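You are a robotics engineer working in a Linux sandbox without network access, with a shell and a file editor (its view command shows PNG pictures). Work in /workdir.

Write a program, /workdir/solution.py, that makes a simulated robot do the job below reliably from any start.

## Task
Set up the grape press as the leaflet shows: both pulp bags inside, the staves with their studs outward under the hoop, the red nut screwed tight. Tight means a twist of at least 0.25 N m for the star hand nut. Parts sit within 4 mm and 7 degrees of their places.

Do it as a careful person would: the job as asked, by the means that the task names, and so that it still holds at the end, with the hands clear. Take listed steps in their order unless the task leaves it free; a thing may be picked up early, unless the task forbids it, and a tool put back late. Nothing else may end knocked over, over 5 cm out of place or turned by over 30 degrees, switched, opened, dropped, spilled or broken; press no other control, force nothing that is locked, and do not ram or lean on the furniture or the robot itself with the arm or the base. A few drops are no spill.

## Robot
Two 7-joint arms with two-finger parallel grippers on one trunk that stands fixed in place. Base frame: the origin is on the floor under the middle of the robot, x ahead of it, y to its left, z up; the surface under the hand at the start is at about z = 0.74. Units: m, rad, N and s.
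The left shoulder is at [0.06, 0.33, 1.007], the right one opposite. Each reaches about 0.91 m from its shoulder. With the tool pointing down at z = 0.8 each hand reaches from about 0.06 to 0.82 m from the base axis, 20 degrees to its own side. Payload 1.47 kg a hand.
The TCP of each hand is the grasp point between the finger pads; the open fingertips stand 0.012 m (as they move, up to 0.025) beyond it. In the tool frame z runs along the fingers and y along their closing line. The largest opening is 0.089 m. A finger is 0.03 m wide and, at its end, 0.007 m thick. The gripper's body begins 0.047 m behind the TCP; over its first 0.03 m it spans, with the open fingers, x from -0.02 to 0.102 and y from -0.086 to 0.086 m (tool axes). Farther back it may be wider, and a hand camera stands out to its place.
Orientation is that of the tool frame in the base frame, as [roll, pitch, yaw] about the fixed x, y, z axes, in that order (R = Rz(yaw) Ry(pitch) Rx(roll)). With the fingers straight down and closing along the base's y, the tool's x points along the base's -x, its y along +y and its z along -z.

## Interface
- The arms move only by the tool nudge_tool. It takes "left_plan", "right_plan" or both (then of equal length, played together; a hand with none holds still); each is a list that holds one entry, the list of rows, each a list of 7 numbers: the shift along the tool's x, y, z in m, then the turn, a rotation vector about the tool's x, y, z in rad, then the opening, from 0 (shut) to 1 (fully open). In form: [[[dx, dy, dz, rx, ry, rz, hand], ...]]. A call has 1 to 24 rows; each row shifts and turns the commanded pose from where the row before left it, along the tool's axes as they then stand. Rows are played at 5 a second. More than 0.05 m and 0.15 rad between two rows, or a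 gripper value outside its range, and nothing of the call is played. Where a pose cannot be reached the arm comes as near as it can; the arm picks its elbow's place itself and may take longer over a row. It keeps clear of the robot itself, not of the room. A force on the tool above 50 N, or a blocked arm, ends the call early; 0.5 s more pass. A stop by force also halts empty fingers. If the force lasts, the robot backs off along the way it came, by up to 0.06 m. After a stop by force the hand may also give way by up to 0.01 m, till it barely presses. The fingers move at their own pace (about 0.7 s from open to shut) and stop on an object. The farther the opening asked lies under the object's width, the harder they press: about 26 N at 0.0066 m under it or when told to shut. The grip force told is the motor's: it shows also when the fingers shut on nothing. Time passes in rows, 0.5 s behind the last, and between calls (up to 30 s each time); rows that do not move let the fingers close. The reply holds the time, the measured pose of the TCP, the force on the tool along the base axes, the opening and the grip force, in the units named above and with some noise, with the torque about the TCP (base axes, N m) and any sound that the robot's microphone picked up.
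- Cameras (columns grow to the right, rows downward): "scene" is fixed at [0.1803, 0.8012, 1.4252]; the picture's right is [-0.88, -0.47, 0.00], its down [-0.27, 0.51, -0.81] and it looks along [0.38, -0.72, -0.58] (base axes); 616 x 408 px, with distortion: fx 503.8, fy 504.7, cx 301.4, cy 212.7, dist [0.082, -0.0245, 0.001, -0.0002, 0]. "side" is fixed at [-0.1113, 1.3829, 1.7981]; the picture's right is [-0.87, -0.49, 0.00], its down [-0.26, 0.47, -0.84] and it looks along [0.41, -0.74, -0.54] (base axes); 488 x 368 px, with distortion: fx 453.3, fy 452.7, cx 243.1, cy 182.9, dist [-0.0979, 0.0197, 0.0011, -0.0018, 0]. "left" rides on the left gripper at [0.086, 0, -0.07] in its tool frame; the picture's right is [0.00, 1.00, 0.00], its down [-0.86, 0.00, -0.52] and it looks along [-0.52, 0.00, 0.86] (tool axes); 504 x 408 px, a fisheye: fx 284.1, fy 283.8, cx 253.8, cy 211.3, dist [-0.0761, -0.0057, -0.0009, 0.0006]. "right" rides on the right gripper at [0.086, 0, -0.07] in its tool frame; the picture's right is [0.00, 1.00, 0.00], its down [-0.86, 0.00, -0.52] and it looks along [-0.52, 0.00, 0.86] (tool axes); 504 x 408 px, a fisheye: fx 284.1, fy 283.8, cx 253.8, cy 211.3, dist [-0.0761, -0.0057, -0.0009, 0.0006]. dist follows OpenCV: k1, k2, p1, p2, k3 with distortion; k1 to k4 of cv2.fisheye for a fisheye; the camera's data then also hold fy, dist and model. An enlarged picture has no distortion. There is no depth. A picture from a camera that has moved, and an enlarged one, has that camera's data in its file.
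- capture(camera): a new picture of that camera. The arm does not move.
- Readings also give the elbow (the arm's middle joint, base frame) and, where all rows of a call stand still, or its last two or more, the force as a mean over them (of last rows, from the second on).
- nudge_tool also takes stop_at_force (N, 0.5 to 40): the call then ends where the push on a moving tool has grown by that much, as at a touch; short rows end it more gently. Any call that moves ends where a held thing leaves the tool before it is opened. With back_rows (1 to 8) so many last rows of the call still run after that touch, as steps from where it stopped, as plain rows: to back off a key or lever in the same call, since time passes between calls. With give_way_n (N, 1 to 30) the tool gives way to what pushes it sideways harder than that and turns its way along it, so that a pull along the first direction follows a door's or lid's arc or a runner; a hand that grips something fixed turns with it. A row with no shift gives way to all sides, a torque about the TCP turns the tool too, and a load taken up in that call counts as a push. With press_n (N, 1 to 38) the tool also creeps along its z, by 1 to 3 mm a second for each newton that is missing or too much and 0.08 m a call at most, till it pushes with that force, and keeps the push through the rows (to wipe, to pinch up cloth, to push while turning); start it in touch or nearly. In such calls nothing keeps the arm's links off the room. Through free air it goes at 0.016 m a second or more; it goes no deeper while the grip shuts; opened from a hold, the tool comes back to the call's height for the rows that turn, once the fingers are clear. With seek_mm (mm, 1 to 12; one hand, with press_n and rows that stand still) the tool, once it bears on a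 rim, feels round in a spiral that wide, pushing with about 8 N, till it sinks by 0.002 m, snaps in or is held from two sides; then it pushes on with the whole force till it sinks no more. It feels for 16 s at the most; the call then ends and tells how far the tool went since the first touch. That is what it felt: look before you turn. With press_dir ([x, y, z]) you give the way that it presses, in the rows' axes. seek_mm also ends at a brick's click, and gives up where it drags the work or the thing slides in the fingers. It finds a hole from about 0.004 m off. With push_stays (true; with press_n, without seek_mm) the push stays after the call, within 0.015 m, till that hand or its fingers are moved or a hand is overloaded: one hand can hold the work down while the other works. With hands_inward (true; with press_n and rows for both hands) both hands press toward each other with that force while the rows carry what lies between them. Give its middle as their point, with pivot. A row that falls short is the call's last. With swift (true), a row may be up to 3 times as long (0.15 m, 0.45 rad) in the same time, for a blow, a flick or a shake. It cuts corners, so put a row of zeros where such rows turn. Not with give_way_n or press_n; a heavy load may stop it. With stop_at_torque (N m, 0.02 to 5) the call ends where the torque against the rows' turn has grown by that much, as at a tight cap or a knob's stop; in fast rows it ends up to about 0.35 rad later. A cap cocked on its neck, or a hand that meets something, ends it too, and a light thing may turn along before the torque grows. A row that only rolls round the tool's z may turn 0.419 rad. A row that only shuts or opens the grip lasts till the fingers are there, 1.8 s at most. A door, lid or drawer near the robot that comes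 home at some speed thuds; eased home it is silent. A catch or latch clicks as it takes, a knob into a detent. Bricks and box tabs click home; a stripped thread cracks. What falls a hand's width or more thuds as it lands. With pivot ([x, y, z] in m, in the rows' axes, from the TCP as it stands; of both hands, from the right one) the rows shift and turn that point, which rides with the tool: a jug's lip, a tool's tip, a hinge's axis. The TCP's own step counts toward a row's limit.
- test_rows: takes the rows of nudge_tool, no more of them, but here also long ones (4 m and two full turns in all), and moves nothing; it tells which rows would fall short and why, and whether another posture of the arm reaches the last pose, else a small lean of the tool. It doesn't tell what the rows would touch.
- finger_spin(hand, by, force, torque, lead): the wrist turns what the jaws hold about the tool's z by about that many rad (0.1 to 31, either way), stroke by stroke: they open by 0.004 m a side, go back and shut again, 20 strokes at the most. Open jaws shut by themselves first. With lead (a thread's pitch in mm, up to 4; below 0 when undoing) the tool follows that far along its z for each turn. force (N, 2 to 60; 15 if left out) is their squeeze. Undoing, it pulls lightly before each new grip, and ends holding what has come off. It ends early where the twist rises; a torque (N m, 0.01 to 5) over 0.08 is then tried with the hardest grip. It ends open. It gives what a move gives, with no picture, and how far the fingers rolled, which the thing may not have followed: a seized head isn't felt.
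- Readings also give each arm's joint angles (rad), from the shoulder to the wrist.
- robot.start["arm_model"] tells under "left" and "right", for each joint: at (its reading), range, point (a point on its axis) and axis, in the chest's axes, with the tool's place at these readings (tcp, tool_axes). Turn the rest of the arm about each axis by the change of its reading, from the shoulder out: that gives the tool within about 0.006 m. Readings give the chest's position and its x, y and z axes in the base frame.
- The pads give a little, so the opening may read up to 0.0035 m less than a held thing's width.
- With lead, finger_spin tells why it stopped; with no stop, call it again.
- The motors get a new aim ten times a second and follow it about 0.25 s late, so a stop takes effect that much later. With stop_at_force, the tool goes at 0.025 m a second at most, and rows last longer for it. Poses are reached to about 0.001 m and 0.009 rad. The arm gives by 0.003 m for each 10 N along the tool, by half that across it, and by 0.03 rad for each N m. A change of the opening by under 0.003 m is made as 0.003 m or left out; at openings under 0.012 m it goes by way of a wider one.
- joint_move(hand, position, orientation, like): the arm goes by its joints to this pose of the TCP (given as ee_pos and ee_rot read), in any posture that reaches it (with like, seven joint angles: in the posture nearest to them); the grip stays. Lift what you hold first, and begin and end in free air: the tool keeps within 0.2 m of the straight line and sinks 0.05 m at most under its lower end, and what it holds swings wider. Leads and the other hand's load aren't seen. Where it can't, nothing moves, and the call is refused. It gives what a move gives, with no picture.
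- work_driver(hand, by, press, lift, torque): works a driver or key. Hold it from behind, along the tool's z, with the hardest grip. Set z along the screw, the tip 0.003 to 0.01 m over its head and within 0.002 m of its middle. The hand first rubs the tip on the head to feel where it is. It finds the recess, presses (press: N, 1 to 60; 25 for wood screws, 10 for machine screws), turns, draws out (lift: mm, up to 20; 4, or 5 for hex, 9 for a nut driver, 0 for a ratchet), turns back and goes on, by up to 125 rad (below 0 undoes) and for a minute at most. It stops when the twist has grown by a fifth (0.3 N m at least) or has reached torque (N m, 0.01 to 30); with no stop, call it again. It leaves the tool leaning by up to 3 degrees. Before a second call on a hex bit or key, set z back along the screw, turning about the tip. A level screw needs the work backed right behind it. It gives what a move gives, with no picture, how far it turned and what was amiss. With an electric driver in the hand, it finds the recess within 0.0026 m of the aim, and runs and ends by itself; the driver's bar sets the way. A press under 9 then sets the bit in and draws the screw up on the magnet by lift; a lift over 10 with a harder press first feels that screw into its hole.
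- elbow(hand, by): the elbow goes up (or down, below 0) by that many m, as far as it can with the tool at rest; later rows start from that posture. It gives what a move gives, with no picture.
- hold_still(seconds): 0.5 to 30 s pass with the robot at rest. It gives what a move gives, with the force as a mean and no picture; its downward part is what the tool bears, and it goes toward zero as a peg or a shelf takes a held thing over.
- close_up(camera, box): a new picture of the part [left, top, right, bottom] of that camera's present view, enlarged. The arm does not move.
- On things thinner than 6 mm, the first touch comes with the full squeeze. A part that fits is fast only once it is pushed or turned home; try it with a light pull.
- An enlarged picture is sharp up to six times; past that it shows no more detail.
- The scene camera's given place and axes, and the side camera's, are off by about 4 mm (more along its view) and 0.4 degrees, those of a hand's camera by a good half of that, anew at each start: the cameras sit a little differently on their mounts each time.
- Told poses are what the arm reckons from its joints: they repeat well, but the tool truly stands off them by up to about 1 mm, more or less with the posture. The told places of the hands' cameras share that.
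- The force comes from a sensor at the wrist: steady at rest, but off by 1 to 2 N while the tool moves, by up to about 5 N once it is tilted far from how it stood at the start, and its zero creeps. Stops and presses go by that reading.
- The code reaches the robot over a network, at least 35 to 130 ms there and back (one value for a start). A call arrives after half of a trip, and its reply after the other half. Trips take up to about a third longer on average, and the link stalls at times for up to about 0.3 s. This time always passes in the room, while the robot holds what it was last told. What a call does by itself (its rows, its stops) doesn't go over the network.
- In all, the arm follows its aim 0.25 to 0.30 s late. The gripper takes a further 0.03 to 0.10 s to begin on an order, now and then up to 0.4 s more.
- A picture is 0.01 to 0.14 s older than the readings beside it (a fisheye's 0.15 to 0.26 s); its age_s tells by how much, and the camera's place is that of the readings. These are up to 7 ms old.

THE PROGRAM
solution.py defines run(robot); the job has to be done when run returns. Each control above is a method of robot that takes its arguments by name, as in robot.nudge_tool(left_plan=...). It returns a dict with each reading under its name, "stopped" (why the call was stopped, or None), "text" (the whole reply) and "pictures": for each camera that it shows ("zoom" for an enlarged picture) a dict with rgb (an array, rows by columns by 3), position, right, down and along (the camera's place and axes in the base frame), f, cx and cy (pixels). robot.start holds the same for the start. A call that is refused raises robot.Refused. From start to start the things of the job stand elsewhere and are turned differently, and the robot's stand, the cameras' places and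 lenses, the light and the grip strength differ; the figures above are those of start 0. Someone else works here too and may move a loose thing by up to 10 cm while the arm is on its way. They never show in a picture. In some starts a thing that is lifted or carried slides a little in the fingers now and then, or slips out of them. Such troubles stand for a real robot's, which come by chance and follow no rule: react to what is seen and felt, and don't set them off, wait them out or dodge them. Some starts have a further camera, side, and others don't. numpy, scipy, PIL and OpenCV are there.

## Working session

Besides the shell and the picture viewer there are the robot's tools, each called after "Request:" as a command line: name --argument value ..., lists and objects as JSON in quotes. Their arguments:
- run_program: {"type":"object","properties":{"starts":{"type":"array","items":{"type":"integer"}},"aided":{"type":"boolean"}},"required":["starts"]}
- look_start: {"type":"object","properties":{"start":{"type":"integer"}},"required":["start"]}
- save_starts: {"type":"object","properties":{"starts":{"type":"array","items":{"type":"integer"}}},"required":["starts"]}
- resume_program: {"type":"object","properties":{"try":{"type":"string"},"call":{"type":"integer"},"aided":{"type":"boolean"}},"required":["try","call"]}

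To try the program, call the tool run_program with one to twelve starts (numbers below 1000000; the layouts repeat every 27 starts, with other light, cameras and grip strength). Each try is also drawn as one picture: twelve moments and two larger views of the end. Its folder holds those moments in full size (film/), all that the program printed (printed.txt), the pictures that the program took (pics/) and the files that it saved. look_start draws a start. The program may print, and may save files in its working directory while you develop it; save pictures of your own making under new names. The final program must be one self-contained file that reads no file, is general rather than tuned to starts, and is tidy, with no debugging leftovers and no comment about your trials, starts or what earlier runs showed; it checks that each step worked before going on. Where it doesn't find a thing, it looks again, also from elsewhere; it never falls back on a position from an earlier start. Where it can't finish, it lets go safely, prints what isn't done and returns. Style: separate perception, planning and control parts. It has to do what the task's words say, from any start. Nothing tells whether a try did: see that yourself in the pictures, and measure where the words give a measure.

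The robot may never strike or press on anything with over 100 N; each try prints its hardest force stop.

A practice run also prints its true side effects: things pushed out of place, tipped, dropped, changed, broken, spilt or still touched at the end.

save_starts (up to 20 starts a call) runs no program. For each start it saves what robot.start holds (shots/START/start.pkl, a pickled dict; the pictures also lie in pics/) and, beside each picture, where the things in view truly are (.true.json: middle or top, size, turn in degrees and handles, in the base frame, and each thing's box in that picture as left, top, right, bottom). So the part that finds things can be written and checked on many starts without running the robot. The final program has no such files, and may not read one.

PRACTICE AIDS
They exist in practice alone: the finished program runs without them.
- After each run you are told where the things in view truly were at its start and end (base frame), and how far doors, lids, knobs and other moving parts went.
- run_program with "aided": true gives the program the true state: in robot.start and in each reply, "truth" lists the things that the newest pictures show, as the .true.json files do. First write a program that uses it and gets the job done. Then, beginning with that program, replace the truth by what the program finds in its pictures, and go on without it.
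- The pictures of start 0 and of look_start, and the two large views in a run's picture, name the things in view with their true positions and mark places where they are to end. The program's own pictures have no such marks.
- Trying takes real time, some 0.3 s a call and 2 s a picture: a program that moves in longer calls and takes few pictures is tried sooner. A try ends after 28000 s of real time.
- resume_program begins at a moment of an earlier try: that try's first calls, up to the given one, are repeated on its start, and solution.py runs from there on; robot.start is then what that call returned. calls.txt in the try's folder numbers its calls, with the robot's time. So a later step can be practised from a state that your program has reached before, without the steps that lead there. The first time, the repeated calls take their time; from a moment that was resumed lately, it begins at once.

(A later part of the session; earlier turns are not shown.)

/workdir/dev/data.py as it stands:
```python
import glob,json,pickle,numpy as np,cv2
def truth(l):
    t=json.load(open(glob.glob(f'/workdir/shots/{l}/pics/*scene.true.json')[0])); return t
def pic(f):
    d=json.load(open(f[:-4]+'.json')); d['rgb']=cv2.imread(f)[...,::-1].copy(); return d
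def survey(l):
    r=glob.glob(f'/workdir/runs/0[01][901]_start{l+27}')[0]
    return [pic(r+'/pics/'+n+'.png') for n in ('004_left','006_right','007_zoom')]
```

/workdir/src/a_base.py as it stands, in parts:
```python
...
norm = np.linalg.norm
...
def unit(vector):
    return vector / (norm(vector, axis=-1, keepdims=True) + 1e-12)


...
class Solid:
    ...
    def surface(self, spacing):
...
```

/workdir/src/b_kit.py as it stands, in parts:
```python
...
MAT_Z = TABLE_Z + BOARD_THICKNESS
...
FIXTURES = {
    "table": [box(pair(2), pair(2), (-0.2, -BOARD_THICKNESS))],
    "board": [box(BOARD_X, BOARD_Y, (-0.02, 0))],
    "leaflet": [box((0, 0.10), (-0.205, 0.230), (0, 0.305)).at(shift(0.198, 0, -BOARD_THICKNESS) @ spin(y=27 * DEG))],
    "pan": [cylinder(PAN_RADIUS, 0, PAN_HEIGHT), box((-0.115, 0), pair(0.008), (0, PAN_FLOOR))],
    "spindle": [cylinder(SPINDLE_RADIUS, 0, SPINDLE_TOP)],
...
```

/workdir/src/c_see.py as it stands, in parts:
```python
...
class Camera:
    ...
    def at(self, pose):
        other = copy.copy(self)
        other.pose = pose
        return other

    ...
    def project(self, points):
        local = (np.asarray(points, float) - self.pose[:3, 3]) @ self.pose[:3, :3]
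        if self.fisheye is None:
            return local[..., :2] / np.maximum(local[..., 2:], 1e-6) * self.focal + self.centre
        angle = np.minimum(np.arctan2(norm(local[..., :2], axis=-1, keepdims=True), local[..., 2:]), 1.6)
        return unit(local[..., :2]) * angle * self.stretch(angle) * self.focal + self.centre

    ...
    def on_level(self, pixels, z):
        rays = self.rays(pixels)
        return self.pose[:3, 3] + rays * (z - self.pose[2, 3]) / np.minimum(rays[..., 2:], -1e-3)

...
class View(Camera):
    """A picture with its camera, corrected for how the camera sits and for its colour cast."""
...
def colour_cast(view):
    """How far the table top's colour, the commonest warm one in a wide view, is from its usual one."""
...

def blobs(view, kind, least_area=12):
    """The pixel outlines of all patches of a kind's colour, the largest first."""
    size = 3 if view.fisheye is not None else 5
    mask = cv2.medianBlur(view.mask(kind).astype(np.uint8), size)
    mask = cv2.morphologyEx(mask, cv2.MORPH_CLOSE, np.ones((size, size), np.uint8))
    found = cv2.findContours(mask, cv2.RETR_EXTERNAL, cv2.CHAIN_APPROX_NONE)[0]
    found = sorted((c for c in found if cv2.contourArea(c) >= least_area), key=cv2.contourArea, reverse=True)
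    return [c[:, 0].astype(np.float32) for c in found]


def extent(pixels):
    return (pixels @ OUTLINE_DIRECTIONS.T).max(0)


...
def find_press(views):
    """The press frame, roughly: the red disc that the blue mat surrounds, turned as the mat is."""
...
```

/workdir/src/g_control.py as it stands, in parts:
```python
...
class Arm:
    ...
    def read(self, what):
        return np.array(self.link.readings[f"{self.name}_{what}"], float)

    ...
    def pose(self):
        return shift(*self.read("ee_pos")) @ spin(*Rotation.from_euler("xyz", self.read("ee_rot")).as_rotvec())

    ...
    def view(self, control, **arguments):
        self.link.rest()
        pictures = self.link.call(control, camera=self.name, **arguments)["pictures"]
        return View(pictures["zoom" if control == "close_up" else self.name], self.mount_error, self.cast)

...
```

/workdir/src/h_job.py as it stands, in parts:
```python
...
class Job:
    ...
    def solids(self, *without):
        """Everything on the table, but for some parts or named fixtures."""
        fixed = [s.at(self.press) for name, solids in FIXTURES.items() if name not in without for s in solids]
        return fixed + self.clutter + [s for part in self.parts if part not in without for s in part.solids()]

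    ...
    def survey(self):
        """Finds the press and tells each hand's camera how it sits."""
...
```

View /workdir/v/a.png

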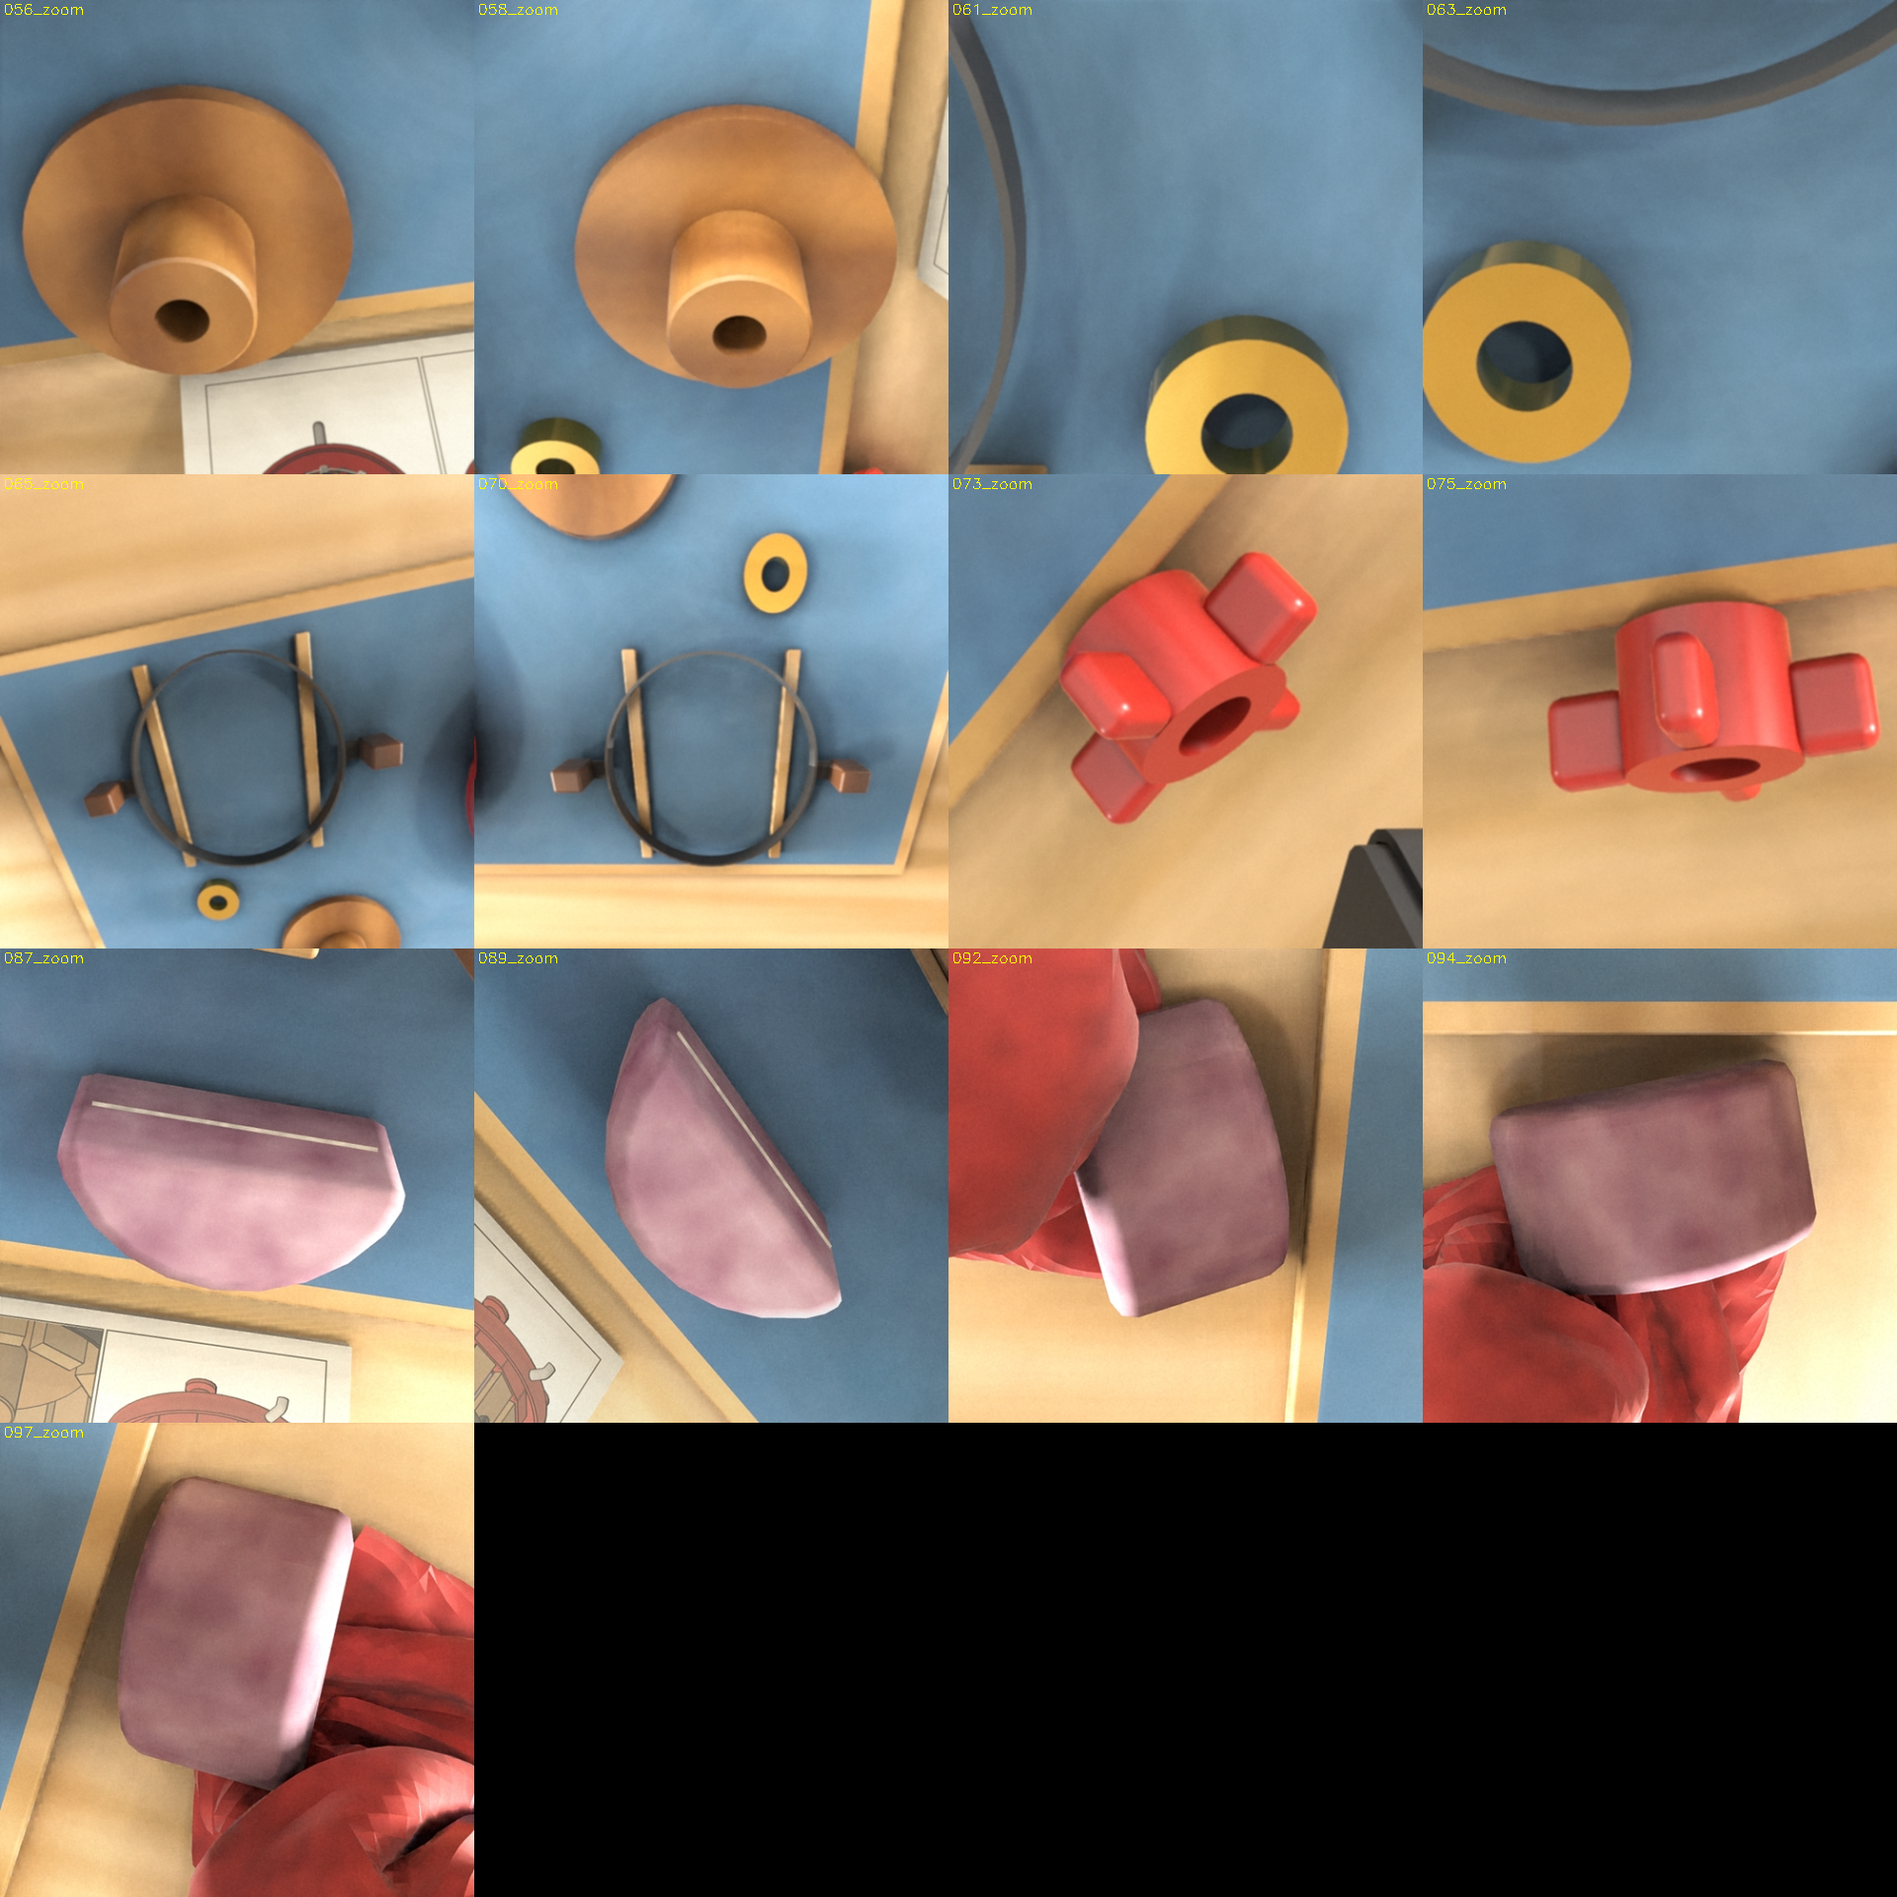

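```bash
cd /workdir/runs; for r in 009_start*; do echo $r $(stat -c '%y' $r/pics/004_left.png $r/pics/007_zoom.png $r/film.png $r/printed.txt | cut -c12-19); done; cat 009_start27/calls.txt; cat 009_start27/printed.txt
```

```text
009_start27 00:00:00 00:00:00 00:00:00 14:15:27
009_start28 00:00:00 00:00:00 00:00:00 14:15:06
009_start29 00:00:00 00:00:00 00:00:00 14:15:48
009_start30 00:00:00 00:00:00 00:00:00 14:15:18
009_start31 00:00:00 00:00:00 00:00:00 14:14:26
009_start32 00:00:00 00:00:00 00:00:00 14:14:36
009_start33 00:00:00 00:00:00 00:00:00 14:14:26
009_start34 00:00:00 00:00:00 00:00:00 14:16:07
009_start35 00:00:00 00:00:00 00:00:00 14:14:26
009_start36 00:00:00 00:00:00 00:00:00 14:15:59
009_start37 00:00:00 00:00:00 00:00:00 14:15:06
009_start38 00:00:00 00:00:00 00:00:00 14:15:48
1 3.6 s joint_move
2 7.5 s joint_move
3 7.6 s capture
4 8.6 s hold_still
5 8.7 s capture
6 8.7 s close_up
```

```bash
cd /workdir && python3 - <<'E'
import re
s=open('src/c_see.py').read()
a=s.index('def blobs(view'); b=s.index('def extent(pixels)')
s=s[:a]+'''def covered(view, solids):
    """The pixels in which the solids stand."""
    cover = np.zeros(view.size[::-1], np.uint8)
    for solid in solids:
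        pixels = np.clip(view.project(solid.surface(max(solid.half.max() / 4, 0.004))), -5000, 5000)
        cv2.fillConvexPoly(cover, cv2.convexHull(pixels.round().astype(np.int32)), 1)
    return cover > 0


def blobs(view, kind, ignored=(), least_area=12):
    """The pixel outlines of all patches of a kind's colour, the largest first, but for those on some solids."""
    size = 3 if view.fisheye is not None else 5
    mask = cv2.medianBlur((view.mask(kind) & ~covered(view, ignored)).astype(np.uint8), size)
    mask = cv2.morphologyEx(mask, cv2.MORPH_CLOSE, np.ones((size, size), np.uint8))
    found = cv2.findContours(mask, cv2.RETR_EXTERNAL, cv2.CHAIN_APPROX_NONE)[0]
    found = sorted((c for c in found if cv2.contourArea(c) >= least_area), key=cv2.contourArea, reverse=True)
    return [c[:, 0].astype(np.float32) for c in found]


'''+s[b:]
open('src/c_see.py','w').write(s)
E
cd dev; cat > t5.py <<'E'
from lib import *
ims={k:[] for k in ('bag','washer','nut','plate')}
for l in range(27):
    P=survey(l); V=[]
    for p in P[:2]:
        v=View(p); V.append(View(p,cast=colour_cast(v)))
    press=find_press(V)
    ign=[s.at(press) for s in FIXTURES['leaflet']+FIXTURES['pan'][:1]]
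    out=[]
    for kind,h in (('bag',.027),('washer',.006),('nut',.013)):
        r=[]
        for vi,v in enumerate(V):
            for o in blobs(v,kind,ign):
                c=v.on_level(o.mean(0),MAT_Z+h); ray=unit(c-v.pose[:3,3])
                if ray[2]>-0.45: continue
                A=cv2.contourArea(o)*(norm(c-v.pose[:3,3])/v.focal[0])**2
                r.append((vi,*((c-press[:3,3])[:2].round(2).tolist()),round(A*1e4,1)))
        out.append((kind,r))
    print(l,*out)
E
python3 t5.py
```

```text
0 ('bag', [(0, -0.01, 0.46, np.float64(42.4)), (0, 0.12, 0.19, np.float64(34.4)), (0, 0.07, 0.63, np.float64(3.6)), (0, -0.1, 0.03, np.float64(1.4)), (0, -0.05, 0.1, np.float64(0.9)), (0, 0.06, 0.09, np.float64(0.8)), (1, 0.12, 0.2, np.float64(29.8)), (1, 0.05, 0.1, np.float64(4.4)), (1, -0.08, 0.09, np.float64(4.0))]) ('washer', [(0, 0.07, -0.25, np.float64(2.3)), (0, -0.02, 0.43, np.float64(0.3)), (1, 0.07, -0.25, np.float64(6.8)), (1, 0.42, -0.38, np.float64(2.0))]) ('nut', [(0, 0.05, 0.55, np.float64(187.0)), (0, 0.01, 0.1, np.float64(9.8)), (0, -0.09, 0.04, np.float64(7.0)), (0, 0.19, -0.28, np.float64(8.8)), (1, 0.04, 0.11, np.float64(22.8)), (1, -0.07, 0.1, np.float64(18.3)), (1, 0.19, -0.28, np.float64(12.7))])
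1 ('bag', [(0, 0.12, 0.18, np.float64(35.6)), (0, 0.19, 0.35, np.float64(33.9)), (0, 0.07, 0.61, np.float64(4.5)), (0, -0.1, 0.01, np.float64(2.0)), (0, -0.04, 0.48, np.float64(0.9)), (0, 0.03, 0.11, np.float64(0.6)), (0, -0.03, 0.11, np.float64(0.6)), (0, 0.14, -0.29, np.float64(1.2)), (1, 0.12, 0.18, np.float64(29.7)), (1, 0.18, 0.35, np.float64(29.8)), (1, -0.09, 0.06, np.float64(4.6)), (1, 0.14, -0.34, np.float64(2.3)), (1, 0.03, 0.11, np.float64(3.5)), (1, 0.39, -0.37, np.float64(0.9)), (1, -0.04, -0.14, np.float64(0.4))]) ('washer', [(1, 0.07, -0.39, np.float64(5.0))]) ('nut', [(0, 0.04, 0.52, np.float64(212.0)), (0, 0.0, 0.1, np.float64(3.0)), (0, 0.15, -0.33, np.float64(5.7)), (0, -0.1, 0.0, np.float64(2.2)), (1, 0.15, -0.34, np.float64(12.0)), (1, -0.08, 0.07, np.float64(10.7)), (1, 0.03, 0.11, np.float64(6.1))])
2 ('bag', [(0, 0.11, 0.32, np.float64(33.5)), (0, 0.14, 0.06, np.float64(30.3)), (0, 0.08, 0.61, np.float64(2.8)), (0, 0.02, 0.55, np.float64(1.1)), (0, 0.02, 0.53, np.float64(0.3)), (1, 0.14, 0.06, np.float64(33.2)), (1, 0.11, 0.32, np.float64(34.0)), (1, 0.03, 0.07, np.float64(6.0))]) ('washer', [(1, 0.18, -0.37, np.float64(6.5)), (1, 0.42, -0.37, np.float64(3.4)), (1, 0.43, -0.23, np.float64(1.2))]) ('nut', [(0, 0.05, 0.52, np.float64(214.3)), (1, 0.11, -0.42, np.float64(10.9)), (1, 0.01, 0.43, np.float64(3.3)), (1, 0.07, 0.44, np.float64(1.8))])
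3 ('bag', [(0, 0.1, 0.21, np.float64(37.8)), (0, 0.14, 0.35, np.float64(32.6)), (0, 0.07, 0.64, np.float64(5.1)), (0, -0.07, 0.06, np.float64(3.8)), (0, 0.05, 0.09, np.float64(0.6)), (1, 0.1, 0.21, np.float64(44.8)), (1, 0.13, 0.35, np.float64(38.1)), (1, -0.08, 0.08, np.float64(3.4)), (1, 0.04, 0.1, np.float64(3.3)), (1, -0.04, -0.31, np.float64(0.4)), (1, -0.04, -0.13, np.float64(0.3))]) ('washer', [(0, 0.19, -0.25, np.float64(4.3)), (1, 0.19, -0.28, np.float64(8.3)), (1, 0.42, -0.39, np.float64(8.3)), (1, 0.41, -0.26, np.float64(0.7)), (1, 0.41, -0.3, np.float64(0.6))]) ('nut', [(0, 0.04, 0.54, np.float64(206.6)), (0, -0.03, 0.08, np.float64(13.1)), (1, 0.1, -0.4, np.float64(12.9)), (1, -0.08, 0.08, np.float64(10.8)), (1, 0.03, 0.11, np.float64(8.1))])
4 ('bag', [(0, 0.12, 0.17, np.float64(36.6)), (0, 0.17, 0.32, np.float64(33.9)), (0, 0.08, 0.62, np.float64(2.6)), (0, 0.02, 0.55, np.float64(0.9)), (0, -0.1, 0.02, np.float64(0.9)), (1, 0.12, 0.18, np.float64(32.1)), (1, 0.18, 0.32, np.float64(36.0)), (1, 0.02, 0.08, np.float64(10.4))]) ('washer', [(1, 0.05, -0.4, np.float64(6.6)), (1, 0.43, -0.22, np.float64(1.4))]) ('nut', [(0, 0.05, 0.53, np.float64(214.3)), (0, 0.2, -0.3, np.float64(2.9)), (1, 0.21, -0.32, np.float64(11.5)), (1, 0.05, 0.1, np.float64(6.0)), (1, -0.04, 0.1, np.float64(3.7)), (1, 0.01, 0.44, np.float64(2.6)), (1, 0.06, 0.44, np.float64(1.2)), (1, 0.1, 0.04, np.float64(0.5))])
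5 ('bag', [(0, 0.12, 0.46, np.float64(45.5)), (0, 0.12, 0.17, np.float64(37.2)), (0, 0.09, 0.62, np.float64(2.9)), (0, -0.09, 0.01, np.float64(1.9)), (0, 0.01, 0.55, np.float64(1.0)), (0, 0.13, 0.57, np.float64(0.9)), (1, 0.12, 0.17, np.float64(31.6)), (1, 0.12, 0.41, np.float64(19.4)), (1, -0.02, 0.09, np.float64(3.5)), (1, 0.07, 0.08, np.float64(1.0))]) ('washer', [(0, 0.07, -0.25, np.float64(1.8)), (1, 0.08, -0.25, np.float64(6.3)), (1, 0.42, -0.23, np.float64(1.0))]) ('nut', [(0, 0.04, 0.52, np.float64(213.4)), (1, 0.1, -0.42, np.float64(10.7)), (1, 0.01, 0.43, np.float64(4.4)), (1, 0.07, 0.44, np.float64(2.2))])
6 ('bag', [(0, 0.15, 0.35, np.float64(36.5)), (0, 0.13, 0.2, np.float64(37.1)), (0, 0.07, 0.6, np.float64(4.0)), (0, -0.25, 0.98, np.float64(9.2)), (0, 0.01, 0.55, np.float64(1.3)), (0, 0.42, 1.01, np.float64(2.1)), (0, -0.15, 0.97, np.float64(1.3)), (1, 0.13, 0.2, np.float64(41.8)), (1, 0.15, 0.36, np.float64(25.6)), (1, 0.07, 0.07, np.float64(2.0)), (1, 0.15, -0.36, np.float64(0.7)), (1, -0.06, 0.08, np.float64(0.4))]) ('washer', [(0, 0.19, -0.28, np.float64(2.6)), (1, 0.19, -0.3, np.float64(5.4)), (1, 0.42, -0.23, np.float64(1.1))]) ('nut', [(0, 0.04, 0.52, np.float64(210.4)), (1, 0.17, -0.38, np.float64(12.6)), (1, 0.01, 0.43, np.float64(3.4)), (1, 0.07, 0.43, np.float64(1.6))])
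7 ('bag', [(0, 0.11, 0.19, np.float64(36.4)), (0, 0.03, 0.39, np.float64(38.1)), (0, 0.08, -0.05, np.float64(3.7)), (0, 0.09, 0.61, np.float64(3.9)), (0, -0.04, -0.1, np.float64(1.9)), (0, 0.02, 0.54, np.float64(0.5)), (1, 0.1, 0.19, np.float64(30.9)), (1, 0.14, -0.37, np.float64(1.9)), (1, 0.09, -0.02, np.float64(0.8)), (1, -0.03, -0.34, np.float64(0.5))]) ('washer', [(0, 0.23, -0.25, np.float64(3.4)), (1, 0.23, -0.26, np.float64(6.9)), (1, 0.42, -0.42, np.float64(1.9))]) ('nut', [(0, 0.05, 0.51, np.float64(207.6)), (0, 0.08, -0.06, np.float64(11.0)), (0, 0.15, -0.39, np.float64(7.1)), (0, -0.03, -0.11, np.float64(2.2)), (1, 0.15, -0.39, np.float64(11.9))])
8 ('bag', [(0, 0.19, 0.33, np.float64(37.9)), (0, 0.1, 0.18, np.float64(34.4)), (0, -0.2, 1.07, np.float64(49.4)), (0, 0.05, 0.58, np.float64(2.3)), (0, 0.01, 0.54, np.float64(1.5)), (0, -0.1, 0.0, np.float64(1.5)), (0, 0.11, 0.61, np.float64(0.7)), (0, 0.45, 0.94, np.float64(1.8)), (1, 0.1, 0.18, np.float64(33.1)), (1, 0.19, 0.32, np.float64(39.7)), (1, -0.05, 0.05, np.float64(9.8))]) ('washer', [(1, 0.17, -0.24, np.float64(6.9)), (1, 0.41, -0.35, np.float64(1.0))]) ('nut', [(0, 0.04, 0.52, np.float64(233.0)), (1, 0.04, 0.48, np.float64(78.9)), (1, 0.19, -0.34, np.float64(11.7)), (1, -0.05, 0.06, np.float64(7.4))])
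9 ('bag', [(0, 0.1, 0.2, np.float64(38.0)), (0, 0.2, 0.3, np.float64(35.9)), (0, 0.08, -0.04, np.float64(3.7)), (0, 0.09, 0.63, np.float64(3.1)), (1, 0.09, 0.18, np.float64(32.9)), (1, 0.2, 0.28, np.float64(26.1)), (1, 0.12, -0.41, np.float64(1.0))]) ('washer', [(0, 0.16, -0.26, np.float64(3.4)), (1, 0.15, -0.26, np.float64(6.5))]) ('nut', [(0, 0.05, 0.52, np.float64(210.5)), (0, 0.1, -0.04, np.float64(0.9)), (0, 0.1, 0.02, np.float64(0.5)), (1, 0.13, -0.41, np.float64(10.9))])
10 ('bag', [(0, 0.09, 0.37, np.float64(35.9)), (0, 0.14, 0.17, np.float64(35.7)), (0, -0.08, -0.04, np.float64(4.6)), (0, 0.08, 0.62, np.float64(3.6)), (0, 0.01, 0.56, np.float64(1.1)), (0, -0.27, 1.02, np.float64(1.5)), (0, -0.37, 0.05, np.float64(0.7)), (0, -0.05, 0.96, np.float64(0.9)), (1, 0.13, 0.18, np.float64(33.8)), (1, 0.09, 0.37, np.float64(30.8)), (1, -0.03, 0.09, np.float64(6.3)), (1, -0.09, -0.03, np.float64(0.7)), (1, 0.39, -0.28, np.float64(0.5))]) ('washer', [(0, 0.19, -0.27, np.float64(2.3)), (1, 0.18, -0.26, np.float64(5.4)), (1, 0.42, -0.22, np.float64(1.2))]) ('nut', [(0, 0.04, 0.53, np.float64(221.8)), (0, -0.09, -0.03, np.float64(4.2)), (1, 0.12, -0.4, np.float64(11.6)), (1, -0.06, 0.09, np.float64(7.8)), (1, -0.0, 0.44, np.float64(3.4)), (1, 0.02, 0.11, np.float64(1.5)), (1, 0.06, 0.44, np.float64(1.8))])
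11 ('bag', [(0, 0.11, 0.18, np.float64(39.7)), (0, 0.16, 0.36, np.float64(33.5)), (0, 0.09, 0.61, np.float64(2.7)), (0, 0.02, 0.55, np.float64(0.8)), (0, 0.09, 0.02, np.float64(0.4)), (1, 0.11, 0.18, np.float64(34.7)), (1, 0.16, 0.36, np.float64(31.6)), (1, 0.01, 0.07, np.float64(8.5))]) ('washer', [(1, 0.09, -0.36, np.float64(5.8)), (1, 0.43, -0.22, np.float64(1.3)), (1, 0.42, -0.36, np.float64(0.7))]) ('nut', [(0, 0.05, 0.52, np.float64(210.8)), (0, 0.21, -0.26, np.float64(7.7)), (1, 0.21, -0.28, np.float64(11.0)), (1, 0.06, 0.08, np.float64(4.9)), (1, -0.04, 0.11, np.float64(1.9)), (1, 0.01, 0.44, np.float64(3.6)), (1, 0.07, 0.45, np.float64(2.1))])
12 ('bag', [(0, 0.15, 0.3, np.float64(33.0)), (0, 0.14, 0.04, np.float64(36.7)), (0, 0.09, 0.62, np.float64(4.4)), (0, 0.02, 0.55, np.float64(0.5)), (1, 0.14, 0.03, np.float64(30.9)), (1, 0.15, 0.29, np.float64(36.9)), (1, 0.09, -0.01, np.float64(1.2)), (1, 0.4, -0.33, np.float64(0.7))]) ('washer', [(0, 0.09, -0.24, np.float64(2.8)), (1, 0.09, -0.25, np.float64(6.3))]) ('nut', [(0, 0.05, 0.52, np.float64(205.2)), (0, 0.19, -0.32, np.float64(7.7)), (1, 0.2, -0.33, np.float64(11.3))])
13 ('bag', [(0, 0.22, 0.36, np.float64(40.6)), (0, 0.13, 0.14, np.float64(37.1)), (0, 0.08, 0.61, np.float64(2.2)), (0, 0.01, 0.55, np.float64(0.9)), (0, 0.12, 0.57, np.float64(0.9)), (0, -0.09, 0.02, np.float64(0.6)), (1, 0.13, 0.13, np.float64(42.5)), (1, 0.22, 0.32, np.float64(25.3)), (1, -0.04, 0.08, np.float64(5.8)), (1, -0.09, -0.04, np.float64(1.0))]) ('washer', [(1, 0.09, -0.36, np.float64(5.9)), (1, 0.42, -0.23, np.float64(1.5)), (1, 0.41, -0.37, np.float64(0.6))]) ('nut', [(0, 0.04, 0.52, np.float64(212.0)), (0, 0.2, -0.28, np.float64(7.7)), (1, 0.2, -0.3, np.float64(10.9)), (1, 0.0, 0.43, np.float64(5.2)), (1, 0.06, 0.44, np.float64(3.0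)), (1, -0.09, 0.06, np.float64(0.7))])
14 ('bag', [(0, 0.09, 0.19, np.float64(34.1)), (0, 0.15, 0.37, np.float64(32.1)), (0, 0.09, -0.22, np.float64(13.1)), (0, -0.09, 0.05, np.float64(2.5)), (0, 0.07, 0.64, np.float64(2.2)), (0, 0.04, 0.1, np.float64(1.6)), (0, -0.03, 0.11, np.float64(0.7)), (0, -0.03, 0.51, np.float64(0.3)), (1, 0.09, 0.2, np.float64(35.1)), (1, 0.1, -0.23, np.float64(13.6)), (1, 0.15, 0.37, np.float64(24.0)), (1, -0.07, 0.09, np.float64(3.7)), (1, 0.05, 0.1, np.float64(3.6)), (1, 0.39, -0.34, np.float64(1.0)), (1, 0.42, -0.29, np.float64(0.5))]) ('washer', [(1, 0.11, -0.43, np.float64(7.0))]) ('nut', [(0, 0.05, 0.54, np.float64(210.7)), (0, -0.02, 0.08, np.float64(14.1)), (0, 0.1, -0.24, np.float64(7.7)), (1, 0.05, 0.1, np.float64(16.1)), (1, 0.1, -0.23, np.float64(9.1)), (1, -0.07, 0.1, np.float64(10.2))])
15 ('bag', [(0, 0.17, 0.31, np.float64(35.7)), (0, 0.16, 0.15, np.float64(30.3)), (0, 0.09, 0.62, np.float64(2.1)), (0, 0.02, 0.56, np.float64(0.8)), (0, 0.13, 0.58, np.float64(0.4)), (1, 0.16, 0.15, np.float64(26.8)), (1, 0.17, 0.31, np.float64(27.9)), (1, 0.01, 0.08, np.float64(6.8))]) ('washer', [(1, 0.14, -0.4, np.float64(5.4)), (1, 0.42, -0.37, np.float64(2.1)), (1, 0.43, -0.22, np.float64(1.2))]) ('nut', [(0, 0.05, 0.53, np.float64(214.8)), (0, 0.21, -0.26, np.float64(7.3)), (1, 0.22, -0.28, np.float64(11.2)), (1, 0.01, 0.44, np.float64(3.4)), (1, 0.07, 0.45, np.float64(1.8)), (1, 0.06, 0.09, np.float64(0.8)), (1, -0.01, 0.12, np.float64(0.7))])
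16 ('bag', [(0, 0.11, 0.17, np.float64(33.8)), (0, 0.16, 0.38, np.float64(30.2)), (0, 0.11, -0.28, np.float64(13.6)), (0, 0.08, 0.04, np.float64(1.7)), (0, 0.05, 0.64, np.float64(2.3)), (0, 0.12, 0.63, np.float64(2.3)), (1, 0.12, 0.18, np.float64(41.5)), (1, 0.12, -0.29, np.float64(14.4)), (1, 0.09, 0.04, np.float64(5.6)), (1, -0.04, 0.11, np.float64(1.0))]) ('washer', [(0, 0.05, -0.44, np.float64(3.6)), (1, 0.05, -0.46, np.float64(7.4)), (1, 0.43, -0.45, np.float64(2.5))]) ('nut', [(0, 0.05, 0.52, np.float64(192.9)), (0, 0.12, -0.29, np.float64(9.2)), (1, 0.12, -0.29, np.float64(10.3)), (1, 0.08, 0.07, np.float64(4.2))])
17 ('bag', [(0, 0.14, 0.22, np.float64(38.9)), (0, 0.07, 0.4, np.float64(38.7)), (0, 0.03, -0.07, np.float64(5.8)), (0, 0.09, 0.65, np.float64(4.3)), (1, 0.14, 0.2, np.float64(22.9)), (1, 0.41, -0.37, np.float64(0.5))]) ('washer', [(0, 0.19, -0.35, np.float64(3.7)), (1, 0.19, -0.34, np.float64(6.6))]) ('nut', [(0, 0.05, 0.53, np.float64(197.5)), (0, 0.03, -0.08, np.float64(11.0)), (0, 0.11, -0.42, np.float64(5.3)), (1, 0.11, -0.42, np.float64(12.6))])
18 ('bag', [(0, 0.1, 0.28, np.float64(31.6)), (0, 0.15, 0.04, np.float64(33.5)), (0, 0.03, -0.08, np.float64(4.8)), (0, 0.07, 0.62, np.float64(2.8)), (0, -0.09, 0.34, np.float64(0.5)), (0, 0.11, -0.36, np.float64(0.8)), (1, 0.15, 0.04, np.float64(31.4)), (1, 0.1, 0.24, np.float64(6.6)), (1, 0.11, -0.39, np.float64(1.3)), (1, 0.4, -0.41, np.float64(0.6))]) ('washer', [(0, 0.18, -0.26, np.float64(4.4)), (1, 0.17, -0.25, np.float64(6.7)), (1, 0.44, -0.45, np.float64(2.7)), (1, 0.44, -0.39, np.float64(0.6))]) ('nut', [(0, 0.05, 0.5, np.float64(200.8)), (0, 0.03, -0.09, np.float64(15.6)), (0, 0.11, -0.41, np.float64(9.5)), (1, 0.11, -0.4, np.float64(10.9))])
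19 ('bag', [(0, 0.13, 0.41, np.float64(34.0)), (0, 0.12, 0.18, np.float64(34.1)), (0, -0.09, 0.03, np.float64(1.9)), (0, 0.05, 0.64, np.float64(1.2)), (0, 0.1, 0.63, np.float64(0.5)), (0, -0.03, 0.11, np.float64(0.4)), (1, 0.12, 0.18, np.float64(28.6)), (1, 0.13, 0.38, np.float64(12.9)), (1, -0.08, 0.08, np.float64(4.0)), (1, 0.04, 0.1, np.float64(3.7)), (1, -0.04, -0.14, np.float64(0.3))]) ('washer', [(0, 0.21, -0.25, np.float64(4.4)), (1, 0.21, -0.27, np.float64(7.0))]) ('nut', [(0, 0.05, 0.54, np.float64(211.5)), (0, -0.1, 0.02, np.float64(4.5)), (0, 0.0, 0.1, np.float64(2.7)), (1, 0.11, -0.41, np.float64(10.8)), (1, 0.04, 0.11, np.float64(9.4)), (1, -0.08, 0.09, np.float64(8.9))])
20 ('bag', [(0, 0.16, 0.38, np.float64(36.6)), (0, 0.15, 0.12, np.float64(31.6)), (0, 0.09, 0.61, np.float64(1.9)), (0, 0.02, 0.55, np.float64(0.6)), (1, 0.15, 0.13, np.float64(30.2)), (1, -0.0, 0.09, np.float64(10.8)), (1, 0.17, 0.39, np.float64(22.3)), (1, -0.09, -0.02, np.float64(1.3))]) ('washer', [(0, 0.17, -0.26, np.float64(1.7)), (1, 0.17, -0.26, np.float64(6.3)), (1, 0.43, -0.22, np.float64(1.0))]) ('nut', [(0, 0.05, 0.52, np.float64(212.2)), (0, 0.2, -0.3, np.float64(1.1)), (1, 0.2, -0.33, np.float64(11.2)), (1, -0.06, 0.09, np.float64(6.8)), (1, 0.05, 0.1, np.float64(4.2))])
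21 ('bag', [(0, 0.11, 0.32, np.float64(34.0)), (0, 0.15, 0.06, np.float64(25.7)), (0, 0.08, 0.63, np.float64(5.2)), (0, -0.09, -0.01, np.float64(2.3)), (0, 0.01, 0.56, np.float64(1.0)), (0, -0.28, 1.04, np.float64(2.8)), (0, 0.43, 1.03, np.float64(2.0)), (1, 0.15, 0.06, np.float64(31.7)), (1, 0.11, 0.31, np.float64(42.1)), (1, -0.01, 0.08, np.float64(6.9)), (1, 0.09, -0.39, np.float64(0.8)), (1, 0.13, -0.39, np.float64(0.7))]) ('washer', [(0, 0.16, -0.26, np.float64(2.6)), (1, 0.16, -0.25, np.float64(6.9)), (1, 0.42, -0.38, np.float64(6.1)), (1, 0.42, -0.22, np.float64(2.1))]) ('nut', [(0, 0.04, 0.53, np.float64(225.2)), (0, -0.1, 0.01, np.float64(0.8)), (1, 0.11, -0.4, np.float64(9.2)), (1, -0.01, 0.11, np.float64(4.2)), (1, 0.01, 0.43, np.float64(2.5)), (1, 0.06, 0.44, np.float64(1.1))])
22 ('bag', [(0, 0.09, 0.16, np.float64(37.2)), (0, 0.18, 0.35, np.float64(37.0)), (0, 0.09, 0.62, np.float64(5.0)), (0, 0.08, -0.05, np.float64(3.2)), (0, 0.02, 0.55, np.float64(0.6)), (1, 0.09, 0.16, np.float64(26.5)), (1, 0.17, 0.32, np.float64(12.1)), (1, -0.03, -0.16, np.float64(0.3))]) ('washer', [(1, 0.11, -0.41, np.float64(6.4))]) ('nut', [(0, 0.05, 0.52, np.float64(205.5)), (0, 0.21, -0.31, np.float64(7.7)), (1, 0.21, -0.33, np.float64(10.8))])
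23 ('bag', [(0, 0.1, 0.19, np.float64(37.6)), (0, 0.2, 0.33, np.float64(31.6)), (0, 0.07, 0.61, np.float64(2.4)), (0, 0.02, 0.53, np.float64(0.8)), (0, -0.1, 0.01, np.float64(0.6)), (1, 0.09, 0.18, np.float64(32.2)), (1, 0.2, 0.33, np.float64(28.1)), (1, -0.08, 0.03, np.float64(5.9)), (1, -0.04, -0.16, np.float64(0.5)), (1, -0.25, 0.03, np.float64(0.5))]) ('washer', [(1, 0.15, -0.4, np.float64(4.4)), (1, 0.42, -0.4, np.float64(4.3))]) ('nut', [(0, 0.05, 0.51, np.float64(208.1)), (1, 0.05, -0.41, np.float64(12.2)), (1, -0.1, 0.02, np.float64(1.6))])
24 ('bag', [(0, 0.09, 0.19, np.float64(37.2)), (0, 0.12, 0.39, np.float64(34.8)), (0, 0.08, 0.61, np.float64(2.6)), (0, 0.02, 0.55, np.float64(0.9)), (0, 0.13, 0.58, np.float64(0.5)), (1, 0.09, 0.2, np.float64(29.5)), (1, 0.12, 0.39, np.float64(34.0)), (1, -0.01, 0.09, np.float64(7.6)), (1, -0.09, -0.02, np.float64(0.8))]) ('washer', [(1, 0.16, -0.41, np.float64(6.7)), (1, 0.42, -0.23, np.float64(2.2))]) ('nut', [(0, 0.05, 0.52, np.float64(217.0)), (0, 0.21, -0.3, np.float64(6.2)), (1, 0.21, -0.32, np.float64(11.1)), (1, -0.06, 0.09, np.float64(4.6)), (1, 0.03, 0.11, np.float64(1.3)), (1, 0.0, 0.44, np.float64(0.9))])
25 ('bag', [(0, 0.09, 0.31, np.float64(34.2)), (0, 0.15, 0.04, np.float64(29.7)), (0, 0.09, 0.62, np.float64(2.0)), (0, 0.02, 0.56, np.float64(0.8)), (0, -0.1, 0.01, np.float64(1.0)), (1, 0.15, 0.02, np.float64(28.9)), (1, 0.08, 0.29, np.float64(29.7)), (1, 0.11, -0.3, np.float64(13.8)), (1, -0.05, 0.08, np.float64(4.3))]) ('washer', [(1, 0.19, -0.34, np.float64(6.0)), (1, 0.42, -0.22, np.float64(2.0)), (1, 0.41, -0.33, np.float64(1.0)), (1, 0.4, -0.37, np.float64(0.6))]) ('nut', [(0, 0.04, 0.53, np.float64(218.0)), (1, 0.12, -0.3, np.float64(10.5)), (1, 0.0, 0.43, np.float64(6.0)), (1, 0.06, 0.44, np.float64(3.8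))])
26 ('bag', [(0, 0.14, 0.39, np.float64(34.4)), (0, 0.11, 0.25, np.float64(32.3)), (0, 0.02, 0.54, np.float64(1.3)), (0, 0.07, 0.61, np.float64(1.1)), (0, 0.12, 0.56, np.float64(0.9)), (0, 0.11, 0.61, np.float64(0.6)), (1, 0.1, 0.25, np.float64(41.5)), (1, 0.14, 0.38, np.float64(36.8)), (1, -0.02, 0.09, np.float64(6.5))]) ('washer', [(0, 0.22, -0.24, np.float64(4.0)), (1, 0.22, -0.26, np.float64(7.2)), (1, 0.42, -0.23, np.float64(1.6))]) ('nut', [(0, 0.04, 0.52, np.float64(213.3)), (1, 0.11, -0.43, np.float64(10.5)), (1, 0.01, 0.43, np.float64(4.9)), (1, 0.06, 0.44, np.float64(2.7)), (1, -0.04, 0.11, np.float64(1.2)), (1, 0.02, 0.11, np.float64(0.5))])
```

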